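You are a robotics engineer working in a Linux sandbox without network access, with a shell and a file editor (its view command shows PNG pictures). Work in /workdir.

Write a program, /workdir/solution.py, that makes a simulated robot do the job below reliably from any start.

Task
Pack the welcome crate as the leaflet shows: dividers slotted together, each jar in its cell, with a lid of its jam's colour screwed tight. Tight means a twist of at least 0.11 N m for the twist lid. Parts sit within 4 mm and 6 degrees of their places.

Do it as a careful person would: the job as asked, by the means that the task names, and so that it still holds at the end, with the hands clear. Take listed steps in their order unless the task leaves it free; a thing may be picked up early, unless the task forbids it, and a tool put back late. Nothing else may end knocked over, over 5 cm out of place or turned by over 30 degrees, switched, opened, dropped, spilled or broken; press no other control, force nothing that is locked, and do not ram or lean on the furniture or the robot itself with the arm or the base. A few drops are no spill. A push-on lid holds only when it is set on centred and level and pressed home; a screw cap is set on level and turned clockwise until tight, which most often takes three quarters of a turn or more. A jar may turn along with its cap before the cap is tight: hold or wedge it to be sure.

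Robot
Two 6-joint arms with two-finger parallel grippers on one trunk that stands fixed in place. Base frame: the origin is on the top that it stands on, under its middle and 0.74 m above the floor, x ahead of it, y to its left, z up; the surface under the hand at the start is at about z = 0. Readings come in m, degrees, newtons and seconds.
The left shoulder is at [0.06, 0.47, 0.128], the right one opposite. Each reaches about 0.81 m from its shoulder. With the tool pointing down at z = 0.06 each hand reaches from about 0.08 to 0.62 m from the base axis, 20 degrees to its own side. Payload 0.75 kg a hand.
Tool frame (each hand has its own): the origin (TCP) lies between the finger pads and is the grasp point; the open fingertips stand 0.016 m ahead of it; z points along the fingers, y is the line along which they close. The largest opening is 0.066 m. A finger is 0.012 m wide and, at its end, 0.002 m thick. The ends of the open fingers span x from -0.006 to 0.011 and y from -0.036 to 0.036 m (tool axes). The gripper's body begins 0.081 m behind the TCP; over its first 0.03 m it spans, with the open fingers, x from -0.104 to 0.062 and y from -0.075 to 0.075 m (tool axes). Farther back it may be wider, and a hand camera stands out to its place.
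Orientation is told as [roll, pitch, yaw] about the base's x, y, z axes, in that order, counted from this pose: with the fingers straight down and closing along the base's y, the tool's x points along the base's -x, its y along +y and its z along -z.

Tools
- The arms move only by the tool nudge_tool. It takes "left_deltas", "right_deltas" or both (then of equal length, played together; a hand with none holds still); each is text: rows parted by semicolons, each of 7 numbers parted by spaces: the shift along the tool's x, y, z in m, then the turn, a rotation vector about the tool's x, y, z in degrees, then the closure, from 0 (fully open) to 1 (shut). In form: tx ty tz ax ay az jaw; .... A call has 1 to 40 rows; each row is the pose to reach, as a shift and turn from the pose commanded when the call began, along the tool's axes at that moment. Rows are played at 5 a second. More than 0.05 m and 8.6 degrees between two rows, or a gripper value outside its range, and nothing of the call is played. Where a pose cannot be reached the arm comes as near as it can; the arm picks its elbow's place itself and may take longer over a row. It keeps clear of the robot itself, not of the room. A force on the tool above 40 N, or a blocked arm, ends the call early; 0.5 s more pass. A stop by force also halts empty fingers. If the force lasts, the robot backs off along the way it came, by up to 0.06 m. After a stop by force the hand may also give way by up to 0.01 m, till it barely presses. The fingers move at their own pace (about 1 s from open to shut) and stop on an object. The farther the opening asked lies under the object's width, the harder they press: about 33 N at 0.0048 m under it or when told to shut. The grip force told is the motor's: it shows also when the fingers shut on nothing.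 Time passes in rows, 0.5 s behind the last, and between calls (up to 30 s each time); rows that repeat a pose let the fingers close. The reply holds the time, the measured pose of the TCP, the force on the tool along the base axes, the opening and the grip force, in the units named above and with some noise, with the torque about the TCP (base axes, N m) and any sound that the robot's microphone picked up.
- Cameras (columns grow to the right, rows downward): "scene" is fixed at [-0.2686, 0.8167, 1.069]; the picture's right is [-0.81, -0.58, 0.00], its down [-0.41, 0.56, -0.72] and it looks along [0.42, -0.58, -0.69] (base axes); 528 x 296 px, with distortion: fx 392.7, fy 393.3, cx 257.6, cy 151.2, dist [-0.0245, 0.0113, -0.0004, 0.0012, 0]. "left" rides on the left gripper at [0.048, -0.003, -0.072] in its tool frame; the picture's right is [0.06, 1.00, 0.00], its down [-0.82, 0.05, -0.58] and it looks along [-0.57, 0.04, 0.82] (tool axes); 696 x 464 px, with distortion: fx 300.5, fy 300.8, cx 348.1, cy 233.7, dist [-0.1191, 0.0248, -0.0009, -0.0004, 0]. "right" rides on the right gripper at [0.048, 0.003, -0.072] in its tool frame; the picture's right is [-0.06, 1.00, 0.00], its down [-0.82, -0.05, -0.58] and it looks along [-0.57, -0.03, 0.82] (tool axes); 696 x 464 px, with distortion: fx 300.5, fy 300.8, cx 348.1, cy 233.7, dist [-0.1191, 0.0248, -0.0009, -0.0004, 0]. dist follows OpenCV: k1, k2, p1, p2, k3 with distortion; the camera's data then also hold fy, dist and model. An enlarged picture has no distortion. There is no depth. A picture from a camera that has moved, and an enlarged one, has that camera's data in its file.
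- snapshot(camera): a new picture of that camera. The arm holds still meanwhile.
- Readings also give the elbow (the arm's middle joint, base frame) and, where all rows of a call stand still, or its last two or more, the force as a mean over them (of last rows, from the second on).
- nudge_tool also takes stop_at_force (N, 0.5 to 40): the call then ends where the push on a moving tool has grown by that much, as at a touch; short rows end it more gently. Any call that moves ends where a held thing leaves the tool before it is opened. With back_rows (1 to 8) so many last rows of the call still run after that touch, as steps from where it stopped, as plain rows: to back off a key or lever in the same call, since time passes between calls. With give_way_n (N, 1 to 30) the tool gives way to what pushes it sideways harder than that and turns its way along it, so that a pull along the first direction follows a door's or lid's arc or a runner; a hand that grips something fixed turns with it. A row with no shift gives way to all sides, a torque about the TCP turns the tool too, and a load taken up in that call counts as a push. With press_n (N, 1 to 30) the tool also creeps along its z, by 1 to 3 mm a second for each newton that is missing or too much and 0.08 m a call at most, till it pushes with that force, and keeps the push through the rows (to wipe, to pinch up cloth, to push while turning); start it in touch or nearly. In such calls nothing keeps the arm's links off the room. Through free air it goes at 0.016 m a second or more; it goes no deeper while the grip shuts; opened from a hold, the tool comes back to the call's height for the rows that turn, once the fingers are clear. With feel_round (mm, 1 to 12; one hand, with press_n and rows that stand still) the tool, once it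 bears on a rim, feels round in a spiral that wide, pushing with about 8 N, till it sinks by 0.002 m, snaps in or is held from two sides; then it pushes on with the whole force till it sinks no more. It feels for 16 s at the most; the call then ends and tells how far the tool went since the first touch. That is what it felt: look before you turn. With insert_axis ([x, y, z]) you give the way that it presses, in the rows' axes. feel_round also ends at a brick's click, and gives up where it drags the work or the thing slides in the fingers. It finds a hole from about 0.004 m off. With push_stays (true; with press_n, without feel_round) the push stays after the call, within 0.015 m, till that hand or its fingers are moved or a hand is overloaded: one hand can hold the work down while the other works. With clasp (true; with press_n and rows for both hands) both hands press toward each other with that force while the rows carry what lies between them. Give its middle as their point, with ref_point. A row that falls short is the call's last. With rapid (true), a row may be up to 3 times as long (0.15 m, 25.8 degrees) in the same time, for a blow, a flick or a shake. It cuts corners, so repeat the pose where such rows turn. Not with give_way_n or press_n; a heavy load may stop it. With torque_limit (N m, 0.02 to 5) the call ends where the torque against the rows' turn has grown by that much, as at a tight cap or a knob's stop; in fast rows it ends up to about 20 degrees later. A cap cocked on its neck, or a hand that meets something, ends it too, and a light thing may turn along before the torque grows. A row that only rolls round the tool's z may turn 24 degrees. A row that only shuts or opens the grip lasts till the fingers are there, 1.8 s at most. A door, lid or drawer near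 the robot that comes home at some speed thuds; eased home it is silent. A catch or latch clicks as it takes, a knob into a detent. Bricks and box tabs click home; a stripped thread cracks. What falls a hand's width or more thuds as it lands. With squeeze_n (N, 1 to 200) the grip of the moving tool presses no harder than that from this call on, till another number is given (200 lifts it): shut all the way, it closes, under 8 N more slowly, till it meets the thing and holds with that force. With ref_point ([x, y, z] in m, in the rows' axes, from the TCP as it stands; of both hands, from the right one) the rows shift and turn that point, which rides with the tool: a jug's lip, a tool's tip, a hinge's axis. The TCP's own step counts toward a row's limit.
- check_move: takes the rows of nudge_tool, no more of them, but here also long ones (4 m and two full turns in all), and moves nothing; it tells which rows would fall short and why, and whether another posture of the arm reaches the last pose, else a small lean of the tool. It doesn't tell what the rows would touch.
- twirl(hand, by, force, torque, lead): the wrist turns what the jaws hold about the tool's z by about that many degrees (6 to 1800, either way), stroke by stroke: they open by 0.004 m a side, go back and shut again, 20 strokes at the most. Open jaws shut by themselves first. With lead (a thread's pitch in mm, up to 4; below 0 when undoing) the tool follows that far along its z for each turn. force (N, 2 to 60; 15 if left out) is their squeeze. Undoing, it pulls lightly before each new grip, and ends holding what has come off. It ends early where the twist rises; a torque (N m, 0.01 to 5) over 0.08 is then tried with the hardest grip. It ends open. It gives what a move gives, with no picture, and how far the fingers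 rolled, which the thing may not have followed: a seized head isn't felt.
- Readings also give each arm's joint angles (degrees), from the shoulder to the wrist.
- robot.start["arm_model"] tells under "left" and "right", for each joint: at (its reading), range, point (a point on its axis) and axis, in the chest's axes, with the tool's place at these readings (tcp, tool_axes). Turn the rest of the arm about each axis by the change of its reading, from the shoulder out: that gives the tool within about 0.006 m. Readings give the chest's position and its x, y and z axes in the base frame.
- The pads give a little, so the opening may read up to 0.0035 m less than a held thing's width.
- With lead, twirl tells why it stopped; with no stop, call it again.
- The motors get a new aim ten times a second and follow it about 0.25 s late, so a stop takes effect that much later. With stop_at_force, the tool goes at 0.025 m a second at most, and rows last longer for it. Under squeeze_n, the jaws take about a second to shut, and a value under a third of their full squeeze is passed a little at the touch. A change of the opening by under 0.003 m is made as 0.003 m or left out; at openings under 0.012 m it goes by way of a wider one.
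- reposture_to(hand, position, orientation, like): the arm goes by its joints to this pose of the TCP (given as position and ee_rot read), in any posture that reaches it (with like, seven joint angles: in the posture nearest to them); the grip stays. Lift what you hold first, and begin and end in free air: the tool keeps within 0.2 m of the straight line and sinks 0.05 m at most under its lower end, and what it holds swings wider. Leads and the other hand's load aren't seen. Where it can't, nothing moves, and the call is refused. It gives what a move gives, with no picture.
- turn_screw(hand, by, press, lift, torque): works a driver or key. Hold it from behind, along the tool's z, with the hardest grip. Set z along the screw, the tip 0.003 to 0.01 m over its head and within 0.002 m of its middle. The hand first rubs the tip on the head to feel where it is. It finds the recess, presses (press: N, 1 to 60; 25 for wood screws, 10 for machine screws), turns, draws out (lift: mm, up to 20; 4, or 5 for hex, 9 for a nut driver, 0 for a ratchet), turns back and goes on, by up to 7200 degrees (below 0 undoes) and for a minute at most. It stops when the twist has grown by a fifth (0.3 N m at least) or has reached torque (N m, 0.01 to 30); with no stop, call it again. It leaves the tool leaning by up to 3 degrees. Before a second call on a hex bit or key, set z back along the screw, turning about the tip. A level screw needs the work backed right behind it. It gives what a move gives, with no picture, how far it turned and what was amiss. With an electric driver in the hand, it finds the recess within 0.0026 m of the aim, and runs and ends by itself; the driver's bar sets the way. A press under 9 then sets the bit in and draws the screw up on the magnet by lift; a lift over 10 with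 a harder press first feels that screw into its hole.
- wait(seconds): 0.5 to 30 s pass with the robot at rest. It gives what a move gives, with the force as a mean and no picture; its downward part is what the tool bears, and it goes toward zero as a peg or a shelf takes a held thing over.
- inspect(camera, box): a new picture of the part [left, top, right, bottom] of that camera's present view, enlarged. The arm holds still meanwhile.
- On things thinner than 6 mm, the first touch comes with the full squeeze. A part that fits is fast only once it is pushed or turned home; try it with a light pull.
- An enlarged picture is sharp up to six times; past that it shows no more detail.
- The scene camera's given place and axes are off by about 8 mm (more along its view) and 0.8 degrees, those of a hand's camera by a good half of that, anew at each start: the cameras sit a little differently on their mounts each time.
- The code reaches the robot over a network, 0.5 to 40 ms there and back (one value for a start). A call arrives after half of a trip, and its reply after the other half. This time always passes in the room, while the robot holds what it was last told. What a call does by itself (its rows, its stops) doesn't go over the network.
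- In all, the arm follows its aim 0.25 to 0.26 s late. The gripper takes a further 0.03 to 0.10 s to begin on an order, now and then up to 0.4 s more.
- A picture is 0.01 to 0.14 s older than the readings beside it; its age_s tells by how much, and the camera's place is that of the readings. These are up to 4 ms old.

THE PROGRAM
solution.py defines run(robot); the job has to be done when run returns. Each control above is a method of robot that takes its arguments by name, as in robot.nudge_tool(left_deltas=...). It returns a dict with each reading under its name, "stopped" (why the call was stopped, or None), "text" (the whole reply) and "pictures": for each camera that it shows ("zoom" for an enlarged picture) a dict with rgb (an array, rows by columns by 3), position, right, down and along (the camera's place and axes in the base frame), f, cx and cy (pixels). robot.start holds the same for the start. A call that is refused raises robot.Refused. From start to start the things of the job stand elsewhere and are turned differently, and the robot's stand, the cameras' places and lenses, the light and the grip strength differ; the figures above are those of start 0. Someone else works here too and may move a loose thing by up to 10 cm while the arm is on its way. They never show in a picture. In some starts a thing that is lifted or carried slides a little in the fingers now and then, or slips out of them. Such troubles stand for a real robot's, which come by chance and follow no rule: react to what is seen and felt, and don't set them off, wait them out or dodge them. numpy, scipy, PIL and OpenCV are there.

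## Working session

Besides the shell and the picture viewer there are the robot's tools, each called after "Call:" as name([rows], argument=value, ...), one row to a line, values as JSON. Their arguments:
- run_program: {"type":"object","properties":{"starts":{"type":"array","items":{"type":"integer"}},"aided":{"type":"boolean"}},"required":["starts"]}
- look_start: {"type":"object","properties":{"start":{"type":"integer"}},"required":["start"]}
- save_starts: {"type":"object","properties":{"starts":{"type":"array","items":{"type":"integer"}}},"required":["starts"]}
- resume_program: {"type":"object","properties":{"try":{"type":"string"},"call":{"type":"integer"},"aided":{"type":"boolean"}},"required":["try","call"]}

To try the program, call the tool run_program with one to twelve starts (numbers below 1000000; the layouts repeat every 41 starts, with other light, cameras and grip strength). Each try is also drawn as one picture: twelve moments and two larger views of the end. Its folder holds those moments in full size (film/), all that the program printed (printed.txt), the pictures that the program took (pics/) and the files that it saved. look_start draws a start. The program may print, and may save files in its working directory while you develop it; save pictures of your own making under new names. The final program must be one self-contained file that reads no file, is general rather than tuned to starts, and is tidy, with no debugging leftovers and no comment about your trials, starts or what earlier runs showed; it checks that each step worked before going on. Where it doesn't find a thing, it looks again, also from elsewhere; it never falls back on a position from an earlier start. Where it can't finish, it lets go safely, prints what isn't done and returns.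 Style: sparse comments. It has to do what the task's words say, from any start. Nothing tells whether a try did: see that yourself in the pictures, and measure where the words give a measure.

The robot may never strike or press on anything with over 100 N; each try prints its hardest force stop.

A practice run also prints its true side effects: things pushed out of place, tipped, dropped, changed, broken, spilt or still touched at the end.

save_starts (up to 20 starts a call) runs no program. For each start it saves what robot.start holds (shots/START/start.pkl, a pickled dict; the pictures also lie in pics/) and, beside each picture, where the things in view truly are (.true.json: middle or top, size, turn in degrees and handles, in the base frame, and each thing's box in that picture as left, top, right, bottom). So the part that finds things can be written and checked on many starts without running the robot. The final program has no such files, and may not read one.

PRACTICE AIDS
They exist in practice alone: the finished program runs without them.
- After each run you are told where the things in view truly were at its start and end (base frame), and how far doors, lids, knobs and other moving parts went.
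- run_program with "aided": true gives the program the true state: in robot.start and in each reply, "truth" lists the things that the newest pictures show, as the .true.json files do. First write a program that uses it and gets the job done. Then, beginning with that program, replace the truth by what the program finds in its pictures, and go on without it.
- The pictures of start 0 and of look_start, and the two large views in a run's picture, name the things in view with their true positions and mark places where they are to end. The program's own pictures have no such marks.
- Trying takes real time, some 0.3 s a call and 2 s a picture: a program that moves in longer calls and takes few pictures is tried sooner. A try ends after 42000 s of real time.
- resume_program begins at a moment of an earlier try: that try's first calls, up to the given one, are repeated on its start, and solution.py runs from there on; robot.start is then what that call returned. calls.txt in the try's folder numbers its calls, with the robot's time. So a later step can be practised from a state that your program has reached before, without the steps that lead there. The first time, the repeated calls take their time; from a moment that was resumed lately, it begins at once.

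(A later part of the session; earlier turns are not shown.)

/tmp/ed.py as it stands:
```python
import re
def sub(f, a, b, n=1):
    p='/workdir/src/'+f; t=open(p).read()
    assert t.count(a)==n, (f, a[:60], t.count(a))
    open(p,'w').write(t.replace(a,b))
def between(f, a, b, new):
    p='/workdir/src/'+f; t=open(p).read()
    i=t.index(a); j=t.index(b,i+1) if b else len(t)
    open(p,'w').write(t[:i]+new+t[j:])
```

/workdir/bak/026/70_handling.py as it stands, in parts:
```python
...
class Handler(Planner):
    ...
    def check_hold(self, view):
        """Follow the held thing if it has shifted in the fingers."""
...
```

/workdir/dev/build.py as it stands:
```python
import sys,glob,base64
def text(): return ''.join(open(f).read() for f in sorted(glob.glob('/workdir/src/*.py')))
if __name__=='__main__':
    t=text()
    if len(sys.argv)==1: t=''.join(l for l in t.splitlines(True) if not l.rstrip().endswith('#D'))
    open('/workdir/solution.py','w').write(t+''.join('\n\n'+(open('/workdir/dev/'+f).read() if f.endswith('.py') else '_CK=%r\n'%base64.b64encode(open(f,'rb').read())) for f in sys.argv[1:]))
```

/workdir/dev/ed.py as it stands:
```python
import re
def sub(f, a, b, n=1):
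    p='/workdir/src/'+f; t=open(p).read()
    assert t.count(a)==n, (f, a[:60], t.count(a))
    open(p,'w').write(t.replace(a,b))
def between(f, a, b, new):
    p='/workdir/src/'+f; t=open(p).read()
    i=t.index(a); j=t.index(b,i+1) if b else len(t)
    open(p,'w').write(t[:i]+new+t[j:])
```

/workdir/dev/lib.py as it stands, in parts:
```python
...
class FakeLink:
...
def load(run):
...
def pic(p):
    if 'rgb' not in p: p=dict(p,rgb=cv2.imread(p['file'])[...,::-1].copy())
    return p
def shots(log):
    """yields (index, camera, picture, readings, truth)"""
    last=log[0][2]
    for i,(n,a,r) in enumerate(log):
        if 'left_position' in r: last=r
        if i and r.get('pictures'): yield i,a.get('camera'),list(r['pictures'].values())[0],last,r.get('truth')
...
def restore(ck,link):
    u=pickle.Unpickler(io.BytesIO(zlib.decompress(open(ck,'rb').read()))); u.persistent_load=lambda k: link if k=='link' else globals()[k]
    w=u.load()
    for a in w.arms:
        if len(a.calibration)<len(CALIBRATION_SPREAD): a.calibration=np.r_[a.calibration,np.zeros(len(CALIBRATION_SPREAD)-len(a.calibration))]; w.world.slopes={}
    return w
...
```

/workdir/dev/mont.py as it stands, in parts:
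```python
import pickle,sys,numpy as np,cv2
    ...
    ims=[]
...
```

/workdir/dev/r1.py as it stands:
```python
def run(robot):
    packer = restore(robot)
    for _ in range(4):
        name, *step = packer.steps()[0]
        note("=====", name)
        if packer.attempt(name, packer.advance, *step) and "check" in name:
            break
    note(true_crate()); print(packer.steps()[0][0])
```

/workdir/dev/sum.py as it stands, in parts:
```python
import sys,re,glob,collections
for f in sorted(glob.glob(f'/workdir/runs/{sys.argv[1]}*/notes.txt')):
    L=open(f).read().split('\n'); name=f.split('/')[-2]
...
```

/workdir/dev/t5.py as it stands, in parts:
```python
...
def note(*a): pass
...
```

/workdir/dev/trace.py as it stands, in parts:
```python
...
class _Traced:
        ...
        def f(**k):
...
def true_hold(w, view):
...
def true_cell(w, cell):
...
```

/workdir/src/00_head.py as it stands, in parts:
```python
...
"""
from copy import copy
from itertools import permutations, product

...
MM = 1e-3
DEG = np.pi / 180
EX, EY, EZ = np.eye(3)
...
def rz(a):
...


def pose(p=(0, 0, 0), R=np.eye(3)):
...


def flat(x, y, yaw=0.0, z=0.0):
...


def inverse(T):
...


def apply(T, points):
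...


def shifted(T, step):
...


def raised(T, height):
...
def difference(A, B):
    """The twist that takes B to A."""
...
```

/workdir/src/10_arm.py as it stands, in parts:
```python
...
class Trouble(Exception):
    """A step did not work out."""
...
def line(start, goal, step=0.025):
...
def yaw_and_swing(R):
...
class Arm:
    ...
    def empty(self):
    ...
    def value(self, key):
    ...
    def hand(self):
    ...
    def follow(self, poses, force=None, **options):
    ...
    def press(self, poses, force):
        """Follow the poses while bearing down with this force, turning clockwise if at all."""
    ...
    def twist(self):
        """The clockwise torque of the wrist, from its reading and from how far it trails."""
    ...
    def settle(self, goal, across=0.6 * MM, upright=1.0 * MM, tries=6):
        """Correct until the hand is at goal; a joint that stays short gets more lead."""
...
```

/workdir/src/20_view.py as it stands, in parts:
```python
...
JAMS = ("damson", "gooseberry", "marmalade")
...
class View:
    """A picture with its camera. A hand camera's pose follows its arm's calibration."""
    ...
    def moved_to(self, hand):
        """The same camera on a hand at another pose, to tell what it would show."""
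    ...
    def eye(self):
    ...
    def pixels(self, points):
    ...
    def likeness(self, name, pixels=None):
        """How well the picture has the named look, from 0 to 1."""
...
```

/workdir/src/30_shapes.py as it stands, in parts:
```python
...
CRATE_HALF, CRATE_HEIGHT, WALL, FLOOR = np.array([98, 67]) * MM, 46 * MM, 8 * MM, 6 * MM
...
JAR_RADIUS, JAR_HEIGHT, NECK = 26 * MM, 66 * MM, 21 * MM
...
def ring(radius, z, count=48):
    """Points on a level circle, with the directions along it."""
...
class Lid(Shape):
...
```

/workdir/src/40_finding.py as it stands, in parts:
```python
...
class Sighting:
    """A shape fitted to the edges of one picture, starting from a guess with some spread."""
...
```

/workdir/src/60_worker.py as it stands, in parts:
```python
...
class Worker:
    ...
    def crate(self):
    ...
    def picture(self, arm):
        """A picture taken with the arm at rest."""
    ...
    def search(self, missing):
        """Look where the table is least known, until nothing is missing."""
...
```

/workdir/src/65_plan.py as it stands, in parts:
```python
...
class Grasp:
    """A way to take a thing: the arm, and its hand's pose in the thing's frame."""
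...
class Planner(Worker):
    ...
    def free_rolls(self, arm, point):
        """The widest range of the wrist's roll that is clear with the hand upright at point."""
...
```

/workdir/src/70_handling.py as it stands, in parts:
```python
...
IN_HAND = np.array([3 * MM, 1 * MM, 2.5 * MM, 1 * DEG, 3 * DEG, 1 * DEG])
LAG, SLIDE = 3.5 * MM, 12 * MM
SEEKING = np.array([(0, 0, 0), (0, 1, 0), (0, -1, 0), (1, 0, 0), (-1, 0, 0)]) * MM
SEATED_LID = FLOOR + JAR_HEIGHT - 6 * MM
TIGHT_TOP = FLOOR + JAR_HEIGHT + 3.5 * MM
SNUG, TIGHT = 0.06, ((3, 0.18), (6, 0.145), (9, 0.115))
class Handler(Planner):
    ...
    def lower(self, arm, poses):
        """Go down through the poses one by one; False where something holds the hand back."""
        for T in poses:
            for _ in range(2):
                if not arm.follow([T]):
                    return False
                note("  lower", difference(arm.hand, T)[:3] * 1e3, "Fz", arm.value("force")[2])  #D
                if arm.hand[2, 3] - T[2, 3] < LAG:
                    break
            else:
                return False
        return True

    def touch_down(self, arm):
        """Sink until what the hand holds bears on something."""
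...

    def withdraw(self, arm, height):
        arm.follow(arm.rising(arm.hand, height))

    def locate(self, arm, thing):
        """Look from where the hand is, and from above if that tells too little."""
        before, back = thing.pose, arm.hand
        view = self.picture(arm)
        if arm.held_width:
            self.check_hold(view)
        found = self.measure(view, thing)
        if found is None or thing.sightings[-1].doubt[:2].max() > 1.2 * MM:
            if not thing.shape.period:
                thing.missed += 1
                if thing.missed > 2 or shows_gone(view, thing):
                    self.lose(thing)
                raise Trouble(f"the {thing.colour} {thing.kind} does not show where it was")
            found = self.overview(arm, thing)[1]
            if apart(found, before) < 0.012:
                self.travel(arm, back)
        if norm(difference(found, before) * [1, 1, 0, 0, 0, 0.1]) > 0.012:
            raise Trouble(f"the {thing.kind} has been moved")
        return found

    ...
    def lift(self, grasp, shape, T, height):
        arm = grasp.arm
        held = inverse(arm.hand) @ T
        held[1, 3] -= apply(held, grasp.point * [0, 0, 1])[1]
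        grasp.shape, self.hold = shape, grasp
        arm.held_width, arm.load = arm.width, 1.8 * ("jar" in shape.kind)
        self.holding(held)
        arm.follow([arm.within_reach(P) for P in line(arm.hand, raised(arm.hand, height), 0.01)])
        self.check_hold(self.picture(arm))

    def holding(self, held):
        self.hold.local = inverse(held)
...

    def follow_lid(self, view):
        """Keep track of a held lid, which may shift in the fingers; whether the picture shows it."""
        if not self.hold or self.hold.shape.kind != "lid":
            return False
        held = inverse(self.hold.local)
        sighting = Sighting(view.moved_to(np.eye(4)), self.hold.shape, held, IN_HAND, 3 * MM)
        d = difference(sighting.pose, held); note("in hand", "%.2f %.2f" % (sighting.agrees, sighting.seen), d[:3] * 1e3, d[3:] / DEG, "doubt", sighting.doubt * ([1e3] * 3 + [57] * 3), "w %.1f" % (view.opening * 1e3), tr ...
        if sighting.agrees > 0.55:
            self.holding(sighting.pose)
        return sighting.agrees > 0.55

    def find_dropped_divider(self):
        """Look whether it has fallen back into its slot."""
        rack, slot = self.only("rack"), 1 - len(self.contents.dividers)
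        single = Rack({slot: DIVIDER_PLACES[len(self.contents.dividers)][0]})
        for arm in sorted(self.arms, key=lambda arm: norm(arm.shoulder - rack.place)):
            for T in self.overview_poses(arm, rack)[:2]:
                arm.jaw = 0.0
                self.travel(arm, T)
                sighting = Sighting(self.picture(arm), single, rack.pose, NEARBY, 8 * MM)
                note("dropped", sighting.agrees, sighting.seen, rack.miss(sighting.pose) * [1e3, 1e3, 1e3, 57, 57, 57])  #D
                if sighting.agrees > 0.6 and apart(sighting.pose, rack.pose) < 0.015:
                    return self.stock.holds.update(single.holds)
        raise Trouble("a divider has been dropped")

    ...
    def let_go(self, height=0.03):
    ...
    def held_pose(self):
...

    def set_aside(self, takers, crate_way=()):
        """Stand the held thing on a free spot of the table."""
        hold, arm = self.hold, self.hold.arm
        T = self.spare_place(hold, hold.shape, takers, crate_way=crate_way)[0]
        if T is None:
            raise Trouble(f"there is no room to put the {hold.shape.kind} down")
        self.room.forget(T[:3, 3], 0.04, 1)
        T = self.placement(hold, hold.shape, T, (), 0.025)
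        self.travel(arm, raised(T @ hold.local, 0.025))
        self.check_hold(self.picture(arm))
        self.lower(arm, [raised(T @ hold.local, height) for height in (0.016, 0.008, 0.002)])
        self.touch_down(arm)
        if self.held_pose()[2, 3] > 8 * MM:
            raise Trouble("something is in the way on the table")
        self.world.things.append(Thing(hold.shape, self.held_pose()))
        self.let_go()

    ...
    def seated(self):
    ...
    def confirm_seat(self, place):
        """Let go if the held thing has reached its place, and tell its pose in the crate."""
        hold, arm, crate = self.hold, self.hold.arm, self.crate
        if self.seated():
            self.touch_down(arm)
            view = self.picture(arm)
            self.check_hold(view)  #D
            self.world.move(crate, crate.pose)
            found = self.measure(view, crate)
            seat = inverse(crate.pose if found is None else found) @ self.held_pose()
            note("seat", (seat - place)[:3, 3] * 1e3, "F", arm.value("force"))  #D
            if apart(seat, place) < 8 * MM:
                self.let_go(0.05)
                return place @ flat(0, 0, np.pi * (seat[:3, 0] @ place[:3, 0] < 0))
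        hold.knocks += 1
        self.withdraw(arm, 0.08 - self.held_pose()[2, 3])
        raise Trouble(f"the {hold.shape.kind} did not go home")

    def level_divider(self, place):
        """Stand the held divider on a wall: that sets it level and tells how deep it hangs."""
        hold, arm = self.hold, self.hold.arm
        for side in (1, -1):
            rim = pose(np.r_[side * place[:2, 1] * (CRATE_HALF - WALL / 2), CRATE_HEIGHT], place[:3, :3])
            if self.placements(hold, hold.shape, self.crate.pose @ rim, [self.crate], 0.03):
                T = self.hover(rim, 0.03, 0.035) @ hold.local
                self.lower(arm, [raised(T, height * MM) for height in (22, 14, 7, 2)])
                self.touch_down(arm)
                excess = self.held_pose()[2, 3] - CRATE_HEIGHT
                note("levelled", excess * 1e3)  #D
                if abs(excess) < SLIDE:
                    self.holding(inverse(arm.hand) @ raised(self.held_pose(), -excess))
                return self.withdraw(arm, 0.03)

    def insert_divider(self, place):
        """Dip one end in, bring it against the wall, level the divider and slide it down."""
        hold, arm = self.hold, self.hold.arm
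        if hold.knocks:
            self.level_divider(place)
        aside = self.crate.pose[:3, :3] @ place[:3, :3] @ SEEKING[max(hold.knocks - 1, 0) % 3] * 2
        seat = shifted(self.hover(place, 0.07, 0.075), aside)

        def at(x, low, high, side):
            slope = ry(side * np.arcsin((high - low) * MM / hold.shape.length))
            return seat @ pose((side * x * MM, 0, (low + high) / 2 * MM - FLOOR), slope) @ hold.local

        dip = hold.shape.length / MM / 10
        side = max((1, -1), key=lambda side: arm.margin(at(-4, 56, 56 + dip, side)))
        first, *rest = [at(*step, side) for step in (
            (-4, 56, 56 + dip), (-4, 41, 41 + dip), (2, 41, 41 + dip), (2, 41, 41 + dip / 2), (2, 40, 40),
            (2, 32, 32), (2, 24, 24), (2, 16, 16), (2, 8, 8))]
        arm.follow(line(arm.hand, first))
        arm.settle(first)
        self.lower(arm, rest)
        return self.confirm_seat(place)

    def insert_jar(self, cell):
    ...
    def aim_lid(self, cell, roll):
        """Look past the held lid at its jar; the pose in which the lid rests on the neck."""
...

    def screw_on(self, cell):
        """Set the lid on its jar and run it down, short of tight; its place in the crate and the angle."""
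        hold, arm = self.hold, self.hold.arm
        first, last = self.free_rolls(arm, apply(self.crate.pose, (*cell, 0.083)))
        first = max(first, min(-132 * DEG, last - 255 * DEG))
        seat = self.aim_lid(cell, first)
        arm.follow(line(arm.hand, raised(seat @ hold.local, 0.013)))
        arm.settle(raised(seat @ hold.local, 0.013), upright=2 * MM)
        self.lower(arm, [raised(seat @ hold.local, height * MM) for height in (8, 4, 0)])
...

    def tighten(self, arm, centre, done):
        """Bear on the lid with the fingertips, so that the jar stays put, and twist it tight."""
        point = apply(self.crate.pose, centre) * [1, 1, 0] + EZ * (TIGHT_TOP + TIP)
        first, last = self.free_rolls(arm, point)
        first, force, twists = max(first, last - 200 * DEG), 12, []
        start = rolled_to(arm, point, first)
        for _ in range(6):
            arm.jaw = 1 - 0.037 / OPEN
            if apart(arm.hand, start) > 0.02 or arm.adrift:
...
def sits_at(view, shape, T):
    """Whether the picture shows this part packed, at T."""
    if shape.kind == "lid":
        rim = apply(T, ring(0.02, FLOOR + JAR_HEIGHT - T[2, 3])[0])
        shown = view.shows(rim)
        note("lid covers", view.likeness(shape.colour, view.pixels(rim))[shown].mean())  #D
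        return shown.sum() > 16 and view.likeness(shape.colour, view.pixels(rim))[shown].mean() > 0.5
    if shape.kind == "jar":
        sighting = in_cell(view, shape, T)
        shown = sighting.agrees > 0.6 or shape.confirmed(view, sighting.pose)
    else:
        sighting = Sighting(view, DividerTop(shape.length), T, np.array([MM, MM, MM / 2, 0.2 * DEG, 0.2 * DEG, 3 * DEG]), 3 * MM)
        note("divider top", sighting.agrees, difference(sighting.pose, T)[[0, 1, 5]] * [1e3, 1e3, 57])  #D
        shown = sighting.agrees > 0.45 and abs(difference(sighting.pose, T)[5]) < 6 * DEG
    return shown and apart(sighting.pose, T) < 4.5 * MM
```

```bash
cd /workdir && cat dev/m7.py; cat dev/lib.py; ls -t dev | head -8; cat src/20_view.py | sed -n 1,127p
```

```text
from lib import *
# crops of all pictures that show a true point: run x y z from to
run=sys.argv[1]; P=np.array(list(map(float,sys.argv[2:5]))); a,b=map(int,sys.argv[5:7]); r=int(sys.argv[7]) if len(sys.argv)>7 else 70
log=load(run); L=FakeLink(log[0][2]); cks=sorted(glob.glob(f'/workdir/runs/{run}/ck*.ck'),key=lambda f:int(f.split('ck')[-2][:-1]))
w=restore([c for c in cks if int(c.split('ck')[-2][:-1])<=a][-1],L); ims=[]
for i,c,p,last,tr in shots(log):
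    if a<=i<=b and len(ims)<18:
        L.last=last; arm=w.arms[c=='right']; arm.empty(); v=View(pic(p),arm)
        if v.shows([P])[0] and in_range(v,P):
            im=crop(v.rgb,v.pixels(P),r,2); cv2.putText(im,f'{i}',(5,20),0,.6,(255,255,0),2); ims.append(im)
mont(ims,6,'/workdir/view/m.png')
import sys,glob,pickle,json
sys.path.insert(0,'/workdir/dev')
for _f in sorted(glob.glob('/workdir/src/*.py')): exec(compile(open(_f).read(),_f,'exec'))
from mont import mont
np.set_printoptions(precision=2,suppress=True,linewidth=170)
class FakeLink:
    def __init__(s,start): s.start=s.last=start
def start(s): return pickle.load(open(f'/workdir/shots/{s}/start.pkl','rb'))
import os
def load(run):
    run=run if os.path.isdir(run) else '/workdir/runs/'+run
    log=pickle.load(open(run+'/log.pkl','rb')); files=sorted(glob.glob(run+'/pics/*.png'),key=lambda f:(int(os.path.basename(f).split('_')[0]),f))
    for c,p in log[0][2]['pictures'].items(): p['rgb']=cv2.imread(run+f'/pics/000_{c}.png')[...,::-1].copy()
    rest=[f for f in files if not os.path.basename(f).startswith('000_')]; k=0
    for n,a,r in log[1:]:
        for c,p in r.get('pictures',{}).items():
            p['file']=rest[k]; k+=1
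    return log
def pic(p):
    if 'rgb' not in p: p=dict(p,rgb=cv2.imread(p['file'])[...,::-1].copy())
    return p
def shots(log):
    """yields (index, camera, picture, readings, truth)"""
    last=log[0][2]
    for i,(n,a,r) in enumerate(log):
        if 'left_position' in r: last=r
        if i and r.get('pictures'): yield i,a.get('camera'),list(r['pictures'].values())[0],last,r.get('truth')
def overlay(im,v,s,col=(255,0,0)):
    P=s.shape.outline(apply(inverse(s.pose),v.eye))[0]
    for q in v.pixels(apply(s.pose,P)): cv2.circle(im,tuple(np.round(q).astype(int)),0,col,-1)
    return im
import zlib,io
def restore(ck,link):
    u=pickle.Unpickler(io.BytesIO(zlib.decompress(open(ck,'rb').read()))); u.persistent_load=lambda k: link if k=='link' else globals()[k]
    w=u.load()
    for a in w.arms:
        if len(a.calibration)<len(CALIBRATION_SPREAD): a.calibration=np.r_[a.calibration,np.zeros(len(CALIBRATION_SPREAD)-len(a.calibration))]; w.world.slopes={}
    return w
def crop(im,c,r,k):
    c=np.round(c).astype(int); p=cv2.copyMakeBorder(im,r,r,r,r,0)[max(c[1],0):c[1]+2*r,max(c[0],0):c[0]+2*r]
    return cv2.resize(p,None,fx=k,fy=k,interpolation=cv2.INTER_CUBIC)
def zoomed(v,centre,r,k,sets):
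    c=np.round(v.pixels(centre)).astype(int); im=crop(v.rgb,c,r,k)
    for P,col in sets:
        if P.shape[1]==3: P=v.pixels(P)
        for q in (P-c+r+.5)*k-.5: cv2.circle(im,tuple(np.round(q).astype(int)),1,col,-1)
    return im
t5.py
sum.py
r1.py
t4.py
t3.py
t2.py
t1.py
g6.py


# ---------------------------------------------------------------- pictures

# Cross sections of a finger: z, x from, x to, and y from, y to beyond the half opening.
FINGER = np.array([[16, -1.7, 8.35, 0, 2.3], [0, -6.9, 11.3, 1.5, 9.5], [-20, -20, 15, 3, 21],
                   [-38, -27, 23, 4, 28], [-50, -30, 30, 5, 32], [-62, -29, 28, 5, 32],
                   [-80, -25, 24, 5, 32]]) * MM


# Hue from, hue to, least saturation, least brightness, and a typical colour.
COLOURS = {"table": (195, 235, .2, .12, (60, 100, 150)),
           "damson": (245, 315, .3, .08, (125, 60, 175)),
           "gooseberry": (56, 172, .26, .12, (50, 150, 70)),
           "marmalade": (8, 46, .45, .3, (225, 125, 40)),
           "wood": (12, 52, .14, .18, (190, 160, 110)),
           "brown": (8, 34, .35, .13, (130, 80, 40))}
JAMS = ("damson", "gooseberry", "marmalade")


def ramp(x, middle, width):
    return np.clip((x - middle) / width + 0.5, 0, 1)


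def finger_sections(opening):
    return np.array([[[(x, side * (opening / 2 + y), z) for x in (x0, x1) for y in (y0, y1)]
                      for z, x0, x1, y0, y1 in FINGER] for side in (1, -1)])


class View:
    """A picture with its camera. A hand camera's pose follows its arm's calibration."""

    def __init__(self, picture, arm=None):
        self.picture, self.rgb = picture, np.ascontiguousarray(picture["rgb"])
        self.size = np.array(self.rgb.shape[1::-1])
        self.focal = np.array([picture["f"], picture.get("fy", picture["f"])], float)
        self.centre = np.array([picture["cx"], picture["cy"]], float)
        self.dist = np.array(picture.get("dist", [0] * 5), float)
        self.arm, self.camera = arm, camera_pose(picture)
        self.smooth = cv2.GaussianBlur(self.rgb.astype(np.float32), (0, 0), 0.7)
        self.open = np.ones(self.rgb.shape[:2], np.uint8)
        self.hsv = cv2.cvtColor(self.smooth / 255, cv2.COLOR_RGB2HSV)
        if arm:
            self.q, self.opening, self.carried = arm.q, arm.width, arm.carried
            self.refresh()

    def refresh(self):
        self.camera = self.arm.camera_at(self.q)
        self.hand = self.arm.hand_at(self.q)
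        hidden = np.zeros_like(self.open)
        for finger in finger_sections(self.opening):
            for k in range(len(finger) - 1):
                self.fill(hidden, apply(self.hand, finger[k:k + 2].reshape(-1, 3)))
        for side in (1, -1):
            base = corners((-0.02, self.opening / 2 + 0.012, -0.08), (0.017, self.opening / 2 + 0.056, -0.042))
            self.fill(hidden, apply(self.hand, base * [1, side, 1]))
        self.open = 1 - cv2.dilate(hidden, np.ones((7, 7), np.uint8))
        if len(self.carried):
            self.fill(hidden, apply(self.hand, self.carried))
        self.clear = self.open * (1 - cv2.dilate(hidden, np.ones((25, 25), np.uint8))) if len(self.carried) else self.open

    def moved_to(self, hand):
        """The same camera on a hand at another pose, to tell what it would show."""
        view = copy(self)
        view.camera = hand @ self.arm.camera_on_hand()
        return view

    @property
    def eye(self):
        return self.camera[:3, 3]

    def pixels(self, points):
        c = (np.asarray(points) - self.eye) @ self.camera[:3, :3]
        n = c[..., :2] / np.maximum(c[..., 2:], 1e-3)
        x, y = n[..., 0], n[..., 1]
        r2 = np.minimum(x * x + y * y, 4)
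        k1, k2, p1, p2, k3 = self.dist
        skew = np.stack([2 * p1 * x * y + p2 * (r2 + 2 * x * x),
                         p1 * (r2 + 2 * y * y) + 2 * p2 * x * y], -1)
        return (n * (1 + r2 * (k1 + r2 * (k2 + r2 * k3)))[..., None] + skew) * self.focal + self.centre

    def rays(self, pixels):
        n = ((np.asarray(pixels, float) - self.centre) / self.focal).reshape(-1, 1, 2)
        n = cv2.undistortPointsIter(n, np.eye(3), self.dist, None, None, (3, 30, 1e-9))[:, 0]
        return np.c_[n, np.ones(len(n))] @ self.camera[:3, :3].T

    def on_plane(self, pixels, z):
        d = self.rays(pixels)
        return self.eye + d * ((z - self.eye[2]) / np.minimum(d[:, 2], -1e-3))[:, None]

    def at(self, image, pixels):
        """The image at these pixels, zero outside."""
        q = np.clip(pixels, -1e4, 1e4).astype(np.float32)
        grid = q.reshape(-1, q.shape[-2], 2)
        values = cv2.remap(image, grid, None, cv2.INTER_LINEAR)
        return values.reshape(q.shape[:-1] + image.shape[2:])

    def shows(self, points, mask=None):
        return self.at(self.open if mask is None else mask, self.pixels(points)) > 0

    def fill(self, image, points, value=1):
        hull = cv2.convexHull(np.clip(self.pixels(points) * 16, -1e6, 1e6).astype(np.int32))
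        return cv2.fillConvexPoly(image, hull, value, shift=4)

    def likeness(self, name, pixels=None):
        """How well the picture has the named look, from 0 to 1."""
        hsv = self.hsv if pixels is None else self.at(self.hsv, pixels)
        hue, saturation, value = np.moveaxis(hsv, -1, 0)
        if name == "glass":
            return ramp(-saturation, -0.36, 0.2) * ramp(value, 0.3, 0.15)
        if name.startswith("not "):
            return 1 - self.likeness(name[4:], pixels)
        low, high, least, darkest, _ = COLOURS[name]
        return (ramp(hue, low, 6) * ramp(-hue, -high, 6) * ramp(saturation, least, 0.12)
                * ramp(value, darkest, 0.08))

    def contrast(self, name, pixels):
        """A measure, linear in the picture, that steps up where the named thing begins."""
        rgb = self.at(self.smooth, pixels)
        if name == "rim":
            return -rgb.min(-1)
        if name == "dark":
            return -rgb.mean(-1)
        if name == "ruddy":
            return rgb[..., 0] - 0.6 * rgb[..., 1]
        table, colour = unit(np.array(COLOURS["table"][4])), np.array(COLOURS[name][4])
        return rgb @ unit(colour - table * (colour @ table))
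```

```bash
cd /workdir/dev && cat > t6.py <<'E'
from lib import *
import re
out=[]; ims=[]
for run in sorted(glob.glob('/workdir/runs/026_*'))+['/workdir/runs/022_start0','/workdir/runs/022_start11','/workdir/runs/022_start8']:
    log=load(run); L=FakeLink(log[0][2]); S={s[0]:s for s in shots(log)}
    cks=sorted(glob.glob(run+'/ck*.ck'),key=lambda f:int(f.split('ck')[-2][:-1]))
    w=restore(cks[-1],L); lean=0
    for l in open(run+'/notes.txt'):
        i=int(l[1:l.find(']')]) if l[0]=='[' else 0
        m=re.search(r'grab lid (\w+) (-?\d+)',l)
        if m: lean=int(m.group(2))
        if 'in hand lid' in l and i in S:
            _,c,p,last,tr=S[i]; L.last=last; arm=w.arms[c=='right']; arm.empty(); v=View(pic(p),arm).moved_to(np.eye(4))
            held=inverse(Grasp(arm,EZ*.0095,0,lean,.062,.5*MM).local); sh=Lid(max(JAMS,key=lambda j:v.likeness(j,v.pixels(apply(held,ring(.012,.012)[0]))).mean()))
            R=[Sighting(v,sh,shifted(held,EZ*dz*MM),IN_HAND,3*MM) for dz in (0,5,-5)]
            k=int(np.argmax([r.agrees-.1*(j>0) for j,r in enumerate(R)]))
            tz=re.search(r'TRUE \[(.*?)\]',l); tz=float(tz.group(1).split()[2]) if tz else np.nan
            d=difference(R[k].pose,held)
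            out.append((R[k].agrees,k,d[2]*1e3,tz))
            if k or R[k].agrees<.6 or abs(d[2])>.0025: print(run[-11:],i,lean,np.array([r.agrees for r in R]),k,d[:3]*1e3,d[3:]/DEG,'true dz',tz)
o=np.array(out); print(len(o),np.percentile(o[:,0],[5,10,50]))
E
python t6.py
```

```text
026_start15 636 0 [0.97 0.76 0.95] 0 [-1.28 -0.31  2.67] [-0.03 -1.03  0.  ] true dz 0.4
026_start18 574 0 [0.53 0.5  0.55] 0 [-0.16 -0.37 -0.62] [ 0.04 -1.3   0.  ] true dz -0.6
026_start19 686 0 [0.56 0.56 0.58] 0 [1.07 0.04 0.29] [ 0.21  1.3  -0.  ] true dz 0.5
026_start19 741 10 [0.98 0.96 0.98] 0 [-0.99  0.01 -3.45] [ 0.09 -0.69 -0.02] true dz -7.5
026_start19 745 10 [1. 1. 1.] 0 [-1.21 -0.02 -3.13] [ 0.02 -1.4  -0.  ] true dz -8.1
026_start22 791 0 [0.84 0.84 0.84] 0 [-0.09 -0.02  4.19] [ 0.33 -0.34  0.  ] true dz 2.3
026_start23 663 0 [0.58 0.58 0.58] 0 [-0.49 -0.05 -0.15] [ 0.64 -3.19  0.04] true dz -0.2
026_start25 656 0 [0.46 0.63 0.41] 1 [-0.52  0.04  4.65] [ 0.24 -0.57  0.  ] true dz 3.5
026_start25 670 0 [0.76 0.57 0.29] 0 [-1.11  0.25  4.96] [ 0.18 -0.12  0.  ] true dz 4.5
026_start25 791 0 [0. 0. 0.] 0 [0. 0. 0.] [0. 0. 0.] true dz 3.0
026_start26 503 0 [0.53 0.53 0.5 ] 0 [-0.71 -0.25 -0.35] [-0.38 -5.12 -0.03] true dz -0.8
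026_start26 560 0 [0.58 0.58 0.57] 0 [ 0.06 -0.25  0.39] [-0.1  -0.48 -0.  ] true dz -0.4
026_start38 617 10 [0.94 0.93 0.98] 0 [-2.1   0.04 -3.23] [-0.27 -1.31  0.04] true dz 0.2
026_start38 622 10 [0.98 0.98 1.  ] 0 [-2.19 -0.05 -3.14] [-0.33 -1.52  0.05] true dz 0.7
026_start38 674 0 [1. 1. 1.] 0 [-0.12  0.12 -3.55] [ 0.2  -0.91  0.  ] true dz 0.3
026_start38 678 0 [0.89 0.89 0.86] 0 [-0.33  0.41 -3.24] [ 0.18 -2.26  0.01] true dz 0.0
/022_start0 596 0 [0.59 0.61 0.41] 0 [0.51 0.37 0.32] [ 0.53  0.57 -0.01] true dz 0.3
/022_start0 832 0 [0.95 0.92 0.95] 0 [-0.22  0.47  4.26] [ 0.08  1.32 -0.  ] true dz 3.1
/022_start0 836 0 [1. 1. 1.] 0 [-0.24  0.51  4.3 ] [ 0.28  1.02 -0.  ] true dz -0.0
/022_start0 843 0 [0.86 0.87 0.89] 0 [-0.4   0.53  4.8 ] [ 0.39 -0.71  0.  ] true dz -0.3
/022_start0 856 0 [0.87 0.87 0.92] 0 [-0.12  0.49  4.2 ] [-0.03  2.22  0.  ] true dz -1.0
/022_start0 859 0 [0.95 0.95 0.97] 0 [-0.06  0.52  4.15] [ 0.05  1.91 -0.  ] true dz 0.0
/022_start0 867 0 [0.89 0.89 0.41] 0 [-0.28  0.53  4.8 ] [0.42 0.03 0.  ] true dz 0.3
/022_start0 879 0 [0.92 0.92 0.92] 0 [-0.22  0.52  4.75] [-0.32  1.95  0.01] true dz -0.5
/022_start0 883 0 [1.   0.97 1.  ] 0 [-0.1   0.63  4.58] [ 0.22  2.13 -0.01] true dz -0.4
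/022_start0 891 0 [0.95 0.95 0.4 ] 0 [-0.34  0.69  5.21] [ 0.15  0.04 -0.  ] true dz -0.3
/022_start0 904 0 [0.89 0.89 0.92] 0 [-0.22  0.43  4.8 ] [-0.3   1.79  0.01] true dz -0.4
/022_start0 908 0 [0.97 0.97 1.  ] 0 [-0.04  0.59  4.49] [ 0.32  2.32 -0.01] true dz -0.5
/022_start0 917 0 [0.95 0.95 0.4 ] 0 [-0.26  0.62  5.15] [ 0.41 -0.04 -0.  ] true dz -0.7
/022_start0 931 0 [0.89 0.89 0.92] 0 [-0.15  0.4   4.42] [-0.01  2.16  0.  ] true dz -1.1
/022_start0 935 0 [0.97 0.97 1.  ] 0 [-0.01  0.49  4.25] [ 0.6   2.43 -0.02] true dz -1.2
/022_start0 943 0 [0.92 0.92 0.43] 0 [-0.24  0.54  4.84] [ 0.34  0.4  -0.  ] true dz -0.3
/022_start0 956 0 [0.89 0.89 0.92] 0 [-0.11  0.36  4.45] [ 0.04  2.1  -0.  ] true dz -0.3
/022_start0 960 0 [0.97 0.97 1.  ] 0 [0.01 0.46 4.26] [ 0.69  2.33 -0.03] true dz 0.0
/022_start0 969 0 [0.95 0.95 0.43] 0 [-0.11  0.46  4.65] [ 0.27  0.9  -0.  ] true dz -0.0
/022_start0 982 0 [0.89 0.89 0.92] 0 [-0.11  0.32  4.53] [-0.02  2.11  0.  ] true dz -0.2
/022_start0 986 0 [0.97 0.97 1.  ] 0 [0.09 0.47 4.21] [ 0.71  2.48 -0.03] true dz -1.1
/022_start0 994 0 [0.89 0.92 0.4 ] 0 [-0.03  0.45  4.57] [ 0.29  1.04 -0.  ] true dz 0.1
/022_start0 1007 0 [0.87 0.87 0.89] 0 [-0.07  0.32  4.47] [ 0.01  2.   -0.  ] true dz -0.1
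/022_start0 1011 0 [0.97 0.97 1.  ] 0 [0.04 0.44 4.27] [ 0.64  2.39 -0.02] true dz -0.9
/022_start0 1019 0 [0.92 0.92 0.43] 0 [-0.08  0.45  4.68] [ 0.33  0.66 -0.  ] true dz -0.5
/022_start0 1032 0 [0.89 0.89 0.92] 0 [-0.09  0.32  4.51] [ 0.05  1.87 -0.  ] true dz -0.3
/022_start0 1036 0 [0.97 0.97 1.  ] 0 [0.09 0.45 4.22] [ 0.73  2.32 -0.03] true dz -0.3
/022_start0 1044 0 [0.95 0.95 0.43] 0 [-0.02  0.44  4.59] [ 0.48  0.6  -0.  ] true dz 0.2
/022_start0 1072 0 [0.   0.25 0.  ] 1 [ 5.83 -0.11  7.24] [-0.16  4.98  0.02] true dz -0.6
/022_start0 1083 0 [0.   0.34 0.  ] 1 [4.11 0.73 5.89] [ 0.31  6.6  -0.03] true dz -0.5
/022_start0 1093 0 [0.22 0.49 0.  ] 1 [2.04 0.13 4.11] [ 0.38 13.53 -0.07] true dz 3.7
022_start11 560 0 [0.58 0.59 0.59] 0 [ 0.53 -0.12  0.69] [-0.05 -1.38 -0.  ] true dz -0.2
022_start11 661 0 [0.5  0.44 0.46] 0 [ 0.76 -0.23 -2.33] [ 0.18 -2.68  0.01] true dz -0.6
/022_start8 586 0 [0.97 0.97 0.97] 0 [-0.59  0.39 -2.72] [ 0.06 -1.08 -0.  ] true dz 0.2
223 [0.6  0.71 0.92]
```

```bash
cd /workdir && python - <<'E'
import sys; sys.path.insert(0,'dev')
from ed import *
f='70_handling.py'
between(f,'    def follow_lid(self, view):','    def find_dropped_divider','''    def follow_lid(self, view):
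        """Keep track of a held lid, which may shift in the fingers; whether the picture shows it."""
        if self.hold and self.hold.shape.kind == "lid":
            for depth in (0, 5 * MM, -5 * MM):
                guess = raised(inverse(self.hold.local), depth)
                sighting = Sighting(view.moved_to(np.eye(4)), self.hold.shape, guess, IN_HAND, 3 * MM)
                d = difference(sighting.pose, inverse(self.hold.local)); note("in hand", "%.2f %.2f" % (sighting.agrees, sighting.seen), d[:3] * 1e3, d[3:] / DEG, "w %.1f" % (view.opening * 1e3), true_hold(self, view))  #D
                if sighting.agrees > 0.55:
                    self.holding(sighting.pose)
                    return True
        return False

''')
sub(f,'''        if arm.held_width:
            self.check_hold(view)
        found''','''        found''')
sub(f,'''        self.check_hold(self.picture(arm))

    def holding''','''        if shape.kind == "lid":
            self.follow_lid(self.picture(arm))

    def holding''')
sub(f,'''        self.check_hold(self.picture(arm))
        self.lower(arm, [raised(T @ hold.local''','''        if hold.shape.kind == "lid":
            self.follow_lid(self.picture(arm))
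        self.lower(arm, [raised(T @ hold.local''')
sub(f,'''            self.check_hold(view)  #D
''','')
sub(f,'''                self.check_hold(view)
                sighting = in_cell''','''                self.follow_lid(view)
                sighting = in_cell''')
sub(f,'''        if self.hold and self.hold.shape.kind == "lid":
            for depth in (0, 5 * MM, -5 * MM):
                guess = raised(inverse(self.hold.local), depth)
                sighting = Sighting(view.moved_to(np.eye(4)), self.hold.shape, guess, IN_HAND, 3 * MM)
                d = difference(sighting.pose, inverse(self.hold.local)); note("in hand", "%.2f %.2f" % (sighting.agrees, sighting.seen), d[:3] * 1e3, d[3:] / DEG, "w %.1f" % (view.opening * 1e3), true_hold(self, view))  #D
                if sighting.agrees > 0.55:
                    self.holding(sighting.pose)
                    return True
''','''        for depth in (0, 5 * MM, -5 * MM):
            guess = raised(inverse(self.hold.local), depth)
            sighting = Sighting(view.moved_to(np.eye(4)), self.hold.shape, guess, IN_HAND, 3 * MM)
            d = difference(sighting.pose, inverse(self.hold.local)); note("in hand", "%.2f %.2f" % (sighting.agrees, sighting.seen), d[:3] * 1e3, d[3:] / DEG, "w %.1f" % (view.opening * 1e3), true_hold(self, view))  #D
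            if sighting.agrees > 0.55:
                self.holding(sighting.pose)
                return True
''')
between(f,'    def screw_on(self, cell):','    def tighten(','''    def set_on_neck(self, seat):
        hold, arm = self.hold, self.hold.arm
        arm.follow(line(arm.hand, raised(seat @ hold.local, 0.013)))
        arm.settle(raised(seat @ hold.local, 0.013), upright=2 * MM)
        self.lower(arm, [raised(seat @ hold.local, height * MM) for height in (8, 4, 0)])
        self.touch_down(arm)
        if self.held_pose()[2, 3] > SEATED_LID + LAG:
            allowance = 4.5 * MM if self.follow_lid(self.picture(arm)) else 9 * MM
            if self.held_pose()[2, 3] > SEATED_LID + allowance:
                hold.knocks += 1
                self.withdraw(arm, 0.03)
                raise Trouble("the lid did not go onto the neck")
        note("lid on", difference(self.held_pose(), seat)[:3] * 1e3, true_cell(self, apply(inverse(self.crate.pose), seat[:3, 3])[:2]))  #D
        self.rests_at(SEATED_LID)

    def screw_on(self, cell):
        """Set the lid on its jar and run it down, short of tight; its place in the crate and the angle."""
        hold, arm = self.hold, self.hold.arm
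        first, last = self.free_rolls(arm, apply(self.crate.pose, (*cell, 0.083)))
        first = max(first, min(-132 * DEG, last - 255 * DEG))
        seat = self.aim_lid(cell, first)
        self.set_on_neck(seat)
        turns = np.r_[0, np.arange(0, min(last - first, 255 * DEG), 6 * DEG)]
        twists = []
        for angles in [turns[:2], *np.array_split(turns[2:], 6)]:
            try:
                moved = arm.press([seat @ flat(0, 0, -a, -a * THREAD) @ hold.local for a in angles], 5)
            except Slipped:
                break
            twists += [arm.twist()] * bool(angles[-1])
            twists and note("  run %.0f twist %.3f" % (angles[-1] / DEG, twists[-1]), arm.value("ft_torque")[2], difference(self.held_pose(), seat)[:3] * 1e3, "Fz", arm.value("force")[2], true_cell(self, cell))  #D
            if not moved or twists and twists[-1] > twists[0] + 0.07:
                break
        self.free_twist[arm] = min(np.median(twists or 0.08), 0.08)
        self.let_go(0.022)
        return apply(inverse(self.crate.pose), seat[:3, 3]), angles[-1]

''')
sub(f,'''SEATED_LID = FLOOR + JAR_HEIGHT - 6 * MM
''','''SEATED_LID, THREAD = FLOOR + JAR_HEIGHT - 6 * MM, MM / (130 * DEG)
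''')
sub(f,'''                excess = self.held_pose()[2, 3] - CRATE_HEIGHT
                note("levelled", excess * 1e3)  #D
                if abs(excess) < SLIDE:
                    self.holding(inverse(arm.hand) @ raised(self.held_pose(), -excess))
''','''                self.rests_at(CRATE_HEIGHT)
''')
sub(f,'''    def set_aside(self''','''    def rests_at(self, height):
        """The held thing bears on something this high, which tells how deep it lies in the fingers."""
        excess = self.held_pose()[2, 3] - height
        note("rests", excess * 1e3)  #D
        if abs(excess) < SLIDE:
            self.holding(inverse(self.hold.arm.hand) @ raised(self.held_pose(), -excess))

    def set_aside(self''')
E
grep -h "lid on" runs/026*/notes.txt | awk '{gsub(/[\[\]]/," "); printf "%s ", $6}'
```

```text
0.48 0.38 0.6 -0.12 0.31 0.47 -0.38 -0.07 0.68 0.55 0.47 0.07 -0.48 -0.09 -0.51 0.23 0.1 0.1 -0.09 -0.27 0.11 0.07 0.12 0.02 -0.83 -0.2 -0.55 0.18 0.09 -0.13 -0.59 -2.74 -0.17 -1.2 -0.18 0.36 -0.65 -0.38 -0.04 -0.55 1.64 0.74 0.81 0.37 0.19 -0.17 -0.28 0.21 -0.2 -0.13 -0.59 0.12 0.11 -0.01 0.3 -0.17 -0.37 -0.31 -0.16 -0.4 0.23 0.16 -0.07 -0.05 0.24 -0.42 0.1 0.16 
```

```bash
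cd /workdir && python - <<'E'
import sys; sys.path.insert(0,'dev')
from ed import *
f='70_handling.py'
between(f,'        turns = np.r_[0, np.arange(0','    def tighten(','''        turns, twists = np.arange(6 * DEG, min(last - first, 255 * DEG), 6 * DEG), []
        with suppress(Slipped):
            arm.press([seat @ hold.local] * 2, 5)
            for angles in np.array_split(turns, 6):
                moved = arm.press([seat @ flat(0, 0, -a, -a * THREAD) @ hold.local for a in angles], 5)
                twists.append(arm.twist())
                note("  run %.0f twist %.3f" % (angles[-1] / DEG, twists[-1]), arm.value("ft_torque")[2], difference(self.held_pose(), seat)[:3] * 1e3, "Fz", arm.value("force")[2], true_cell(self, cell))  #D
                if not moved or twists[-1] > twists[0] + 0.07:
                    break
        self.free_twist[arm] = min(np.median(twists or 0.08), 0.08)
        self.let_go(0.022)
        return apply(inverse(self.crate.pose), seat[:3, 3]), turns[-1] * len(twists) / 6

''')
sub('00_head.py','from copy import copy\n','from contextlib import suppress\nfrom copy import copy\n')
sub(f,'''        self.lower(arm, rest)
        return self.confirm_seat(place)
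''','''        for _ in range(2):
            if self.lower(arm, [T for T in rest if T[2, 3] < arm.hand[2, 3] or not _]) or not self.rub(arm, rest[-1]):
                break
        return self.confirm_seat(place)
''')
sub(f,'''    def withdraw(self''','''    def rub(self, arm, goal):
        """Bear down lightly over goal and move from side to side; whether that lets the hand sink."""
        level = raised(goal, arm.hand[2, 3] - goal[2, 3])
        for offset in SEEKING[1:] * 2.5:
            if not arm.follow([shifted(level, self.crate.pose[:3, :3] @ offset)] * 2, -EZ * 5):
                return False
            note("  rub", difference(arm.hand, level)[:3] * 1e3, "F", arm.value("force"))  #D
            if level[2, 3] - arm.hand[2, 3] > 2.5 * MM:
                return True
        return False

    def withdraw(self''')
E
grep -n "def insert_divider" -A28 src/70_handling.py
```

```text
250:    def insert_divider(self, place):
251-        """Dip one end in, bring it against the wall, level the divider and slide it down."""
252-        hold, arm = self.hold, self.hold.arm
253-        if hold.knocks:
254-            self.level_divider(place)
255-        aside = self.crate.pose[:3, :3] @ place[:3, :3] @ SEEKING[max(hold.knocks - 1, 0) % 3] * 2
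256-        seat = shifted(self.hover(place, 0.07, 0.075), aside)
257-
258-        def at(x, low, high, side):
259-            slope = ry(side * np.arcsin((high - low) * MM / hold.shape.length))
260-            return seat @ pose((side * x * MM, 0, (low + high) / 2 * MM - FLOOR), slope) @ hold.local
261-
262-        dip = hold.shape.length / MM / 10
263-        side = max((1, -1), key=lambda side: arm.margin(at(-4, 56, 56 + dip, side)))
264-        first, *rest = [at(*step, side) for step in (
265-            (-4, 56, 56 + dip), (-4, 41, 41 + dip), (2, 41, 41 + dip), (2, 41, 41 + dip / 2), (2, 40, 40),
266-            (2, 32, 32), (2, 24, 24), (2, 16, 16), (2, 8, 8))]
267-        arm.follow(line(arm.hand, first))
268-        arm.settle(first)
269-        for _ in range(2):
270-            if self.lower(arm, [T for T in rest if T[2, 3] < arm.hand[2, 3] or not _]) or not self.rub(arm, rest[-1]):
271-                break
272-        return self.confirm_seat(place)
273-
274-    def insert_jar(self, cell):
275-        hold, arm = self.hold, self.hold.arm
276-        place = flat(*cell, 0, FLOOR)
277-        seat = self.hover(place, 0.05, 0.075) @ hold.local
278-        for offset in SEEKING * (2 + hold.knocks % 2 * 2):
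```

```bash
cd /workdir && python - <<'E'
import sys; sys.path.insert(0,'dev')
from ed import *
f='70_handling.py'
between(f,'        first, *rest = [at(*step','    def insert_jar(','''        first, *entry = [at(*step, side) for step in (
            (-4, 56, 56 + dip), (-4, 41, 41 + dip), (2, 41, 41 + dip), (2, 41, 41 + dip / 2), (2, 40, 40))]
        descent = [at(2, height, height, side) for height in (32, 24, 16, 8)]
        arm.follow(line(arm.hand, first))
        arm.settle(first)
        if self.lower(arm, entry) and not self.lower(arm, descent) and not self.seated():
            self.rub_in(arm, descent[-1])
        return self.confirm_seat(place)

''')
between(f,'    def rub(self','    def withdraw(self','''    def rub_in(self, arm, goal):
        """Bear down lightly over goal and move from side to side; where the hand sinks, go on down."""
        level = raised(goal, arm.hand[2, 3] - goal[2, 3])
        for offset in SEEKING[1:] * 2.5:
            if not arm.follow([shifted(level, goal[:3, :3] @ offset)] * 2, -EZ * 5):
                return
            note("  rub", level[:3, :3].T @ difference(arm.hand, level)[:3] * 1e3, "F", arm.value("force"))  #D
            if level[2, 3] - arm.hand[2, 3] > 2.5 * MM:
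                self.lower(arm, line(arm.hand, raised(arm.hand, goal[2, 3] - arm.hand[2, 3]), 0.008))
                return

''')
sub(f,'shifted(level, goal[:3, :3] @ offset)','shifted(level, rz(yaw_and_swing(goal[:3, :3])[0]) @ offset)')
E
python dev/build.py r1.py trace.py runs/026_start4/ck230.ck
```

```text
(no output)
```

Call:
resume_program(try="026_start4", call=230, aided=true)

```text
start 4: the program ran to its end; ended at 451 s after 46 calls; force stops 0; side effects: none; picture: runs/027_start4/film.png
truly, at the start (base frame, m): welcome crate middle [0.37, -0.019, 0.023], turned -174.0 degrees; long divider middle [0.471, -0.357, 0.027], turned -82.0 degrees; short divider middle [0.432, -0.362, 0.027], turned -82.0 degrees; short divider middle [0.392, -0.368, 0.027], turned -82.0 degrees; small damson jam jar middle [0.127, -0.015, 0.033], turned -82.0 degrees; small damson jam jar middle [0.172, -0.125, 0.033], turned -170.0 degrees; small gooseberry jam jar middle [0.124, 0.079, 0.033], turned 142.0 degrees; small gooseberry jam jar middle [0.302, 0.348, 0.033], turned 16.0 degrees; small marmalade jar middle [0.314, 0.119, 0.033], turned 60.0 degrees; small marmalade jar middle [0.181, 0.234, 0.033], turned 3.0 degrees; twist lid middle [0.561, -0.476, 0.006], turned 179.0 degrees; twist lid middle [0.548, -0.328, 0.006], turned 12.0 degrees; twist lid middle [0.308, -0.221, 0.006], turned 156.0 degrees; twist lid middle [0.316, -0.368, 0.006], turned -66.0 degrees; twist lid middle [0.289, -0.529, 0.006], turned -153.0 degrees; twist lid middle [0.213, -0.362, 0.006], turned -17.0 degrees
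truly, at the end (base frame, m): welcome crate middle [0.313, -0.042, 0.023], turned -175.0 degrees; long divider middle [0.312, -0.042, 0.025], turned -175.0 degrees; short divider middle [0.343, -0.039, 0.025], turned -85.0 degrees; short divider middle [0.281, -0.045, 0.025], turned -86.0 degrees; small damson jam jar middle [0.127, -0.015, 0.033], turned -82.0 degrees; small damson jam jar middle [0.172, -0.125, 0.033], turned -170.0 degrees; small gooseberry jam jar middle [0.124, 0.079, 0.033], turned 142.0 degrees; small gooseberry jam jar middle [0.302, 0.348, 0.033], turned 16.0 degrees; small marmalade jar middle [0.314, 0.119, 0.033], turned 60.0 degrees; small marmalade jar middle [0.181, 0.234, 0.033], turned 3.0 degrees; twist lid middle [0.561, -0.476, 0.006], turned 179.0 degrees; twist lid middle [0.548, -0.328, 0.006], turned 12.0 degrees; twist lid middle [0.308, -0.221, 0.006], turned 156.0 degrees; twist lid middle [0.316, -0.368, 0.006], turned -66.0 degrees; twist lid middle [0.289, -0.529, 0.006], turned -153.0 degrees; twist lid middle [0.213, -0.362, 0.006], turned -17.0 degrees
damson jar
```

```bash
cd /workdir && grep -E "lower|rub|seat|TRUE|TROUBLE" runs/027_start4/notes.txt | tail -16 | cut -c1-150; python dev/build.py r1.py trace.py runs/026_start38/ck156.ck
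```

```text
[9]   lower [-0.38  0.2   0.68] Fz 4.9
[10]   lower [ 0.52 -0.53  1.68] Fz 5.8
[11]   lower [-0.24  0.4   1.01] Fz 6.1
[29]   lower [ 0.1   0.   -0.13] Fz 5.1
[30]   lower [0.22 0.88 0.19] Fz 0.5
[31]   lower [-0.37  0.22 -0.96] Fz -2.3
[32]   lower [ 0.31 -0.3  -0.58] Fz -2.2
[33]   lower [0.   0.09 0.02] Fz 5.0
[34]   lower [-0.31  0.66  0.1 ] Fz 5.5
[35]   lower [-0.01  0.43 -0.71] Fz 5.6
[36]   lower [-0.31 -0.08 -0.61] Fz 5.5
[40] seat [ 0.63  1.66 -0.01] F [2.9, 7.0, 14.2]
[46] TRUE der(1,-0,25 y0) der(-30,-0,25 y0) der(32,0,25 y-1)
```

Call:
resume_program(try="026_start38", call=156, aided=true)

```text
start 38: the program ran to its end; ended at 325 s after 50 calls; force stops 0; side effects: none; picture: runs/028_start38/film.png
truly, at the start (base frame, m): welcome crate middle [0.235, 0.154, 0.023], turned 28.0 degrees; long divider middle [0.398, -0.025, 0.027], turned -89.0 degrees; short divider middle [0.358, -0.026, 0.027], turned -89.0 degrees; short divider middle [0.318, -0.026, 0.027], turned -89.0 degrees; small damson jam jar middle [0.512, 0.4, 0.033], turned 75.0 degrees; small damson jam jar middle [0.273, 0.456, 0.033], turned 48.0 degrees; small gooseberry jam jar middle [0.367, 0.401, 0.033], turned 45.0 degrees; small gooseberry jam jar middle [0.137, 0.334, 0.033], turned -171.0 degrees; small marmalade jar middle [0.458, 0.189, 0.033], turned 24.0 degrees; small marmalade jar middle [0.266, 0.338, 0.033], turned 151.0 degrees; twist lid middle [0.073, 0.092, 0.006], turned 11.0 degrees; twist lid middle [0.546, -0.087, 0.006], turned 56.0 degrees; twist lid middle [0.453, -0.172, 0.006], turned -169.0 degrees; twist lid middle [0.274, -0.224, 0.006], turned -93.0 degrees; twist lid middle [0.286, -0.369, 0.006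], turned -50.0 degrees; twist lid middle [0.089, -0.226, 0.006], turned -8.0 degrees
truly, at the end (base frame, m): welcome crate middle [0.217, 0.043, 0.023], turned 72.0 degrees; long divider middle [0.218, 0.044, 0.025], turned -107.0 degrees; short divider middle [0.227, 0.074, 0.025], turned -18.0 degrees; short divider middle [0.318, -0.026, 0.027], turned -89.0 degrees; small damson jam jar middle [0.512, 0.4, 0.033], turned 75.0 degrees; small damson jam jar middle [0.273, 0.456, 0.033], turned 48.0 degrees; small gooseberry jam jar middle [0.367, 0.401, 0.033], turned 45.0 degrees; small gooseberry jam jar middle [0.137, 0.334, 0.033], turned -171.0 degrees; small marmalade jar middle [0.458, 0.189, 0.033], turned 24.0 degrees; small marmalade jar middle [0.266, 0.338, 0.033], turned 151.0 degrees; twist lid middle [0.073, 0.092, 0.006], turned 11.0 degrees; twist lid middle [0.546, -0.087, 0.006], turned 56.0 degrees; twist lid middle [0.453, -0.172, 0.006], turned -169.0 degrees; twist lid middle [0.274, -0.224, 0.006], turned -93.0 degrees; twist lid middle [0.286, -0.369, 0.006], turned -50.0 degrees; twist lid middle [0.089, -0.226, 0.006], turned -8.0 degrees
short divider
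```

```bash
cd /workdir && grep -E "lower|rub|seat|TRUE|TROUBLE" runs/028_start38/notes.txt | tail -16 | cut -c1-150
```

```text
[8]   lower [ 0.65  0.14 -1.36] Fz 6.6
[9]   lower [ 0.41 -0.08 -1.75] Fz 6.9
[10]   lower [ 0.97  0.82 -2.12] Fz 5.9
[33]   lower [ 0.38 -0.77 -1.36] Fz 5.2
[34]   lower [-0.68 -0.68 -1.76] Fz -6.6
[35]   lower [ 0.07 -1.02 -4.6 ] Fz 5.5
[36]   lower [ 0.46 -0.51 -0.39] Fz 0.3
[37]   lower [ 0.03 -0.34 -2.58] Fz 5.6
[38]   lower [ 0.01 -0.36 -1.78] Fz 5.4
[39]   lower [-0.41 -1.29 -4.07] Fz 5.8
[40]   lower [ 0.07 -0.5  -1.36] Fz 1.5
[43] seat [-1.06  1.34  0.36] F [2.2, 8.1, 10.4]
[50] TRUE der(1,-1,25 y1) der(33,0,25 y0)
```

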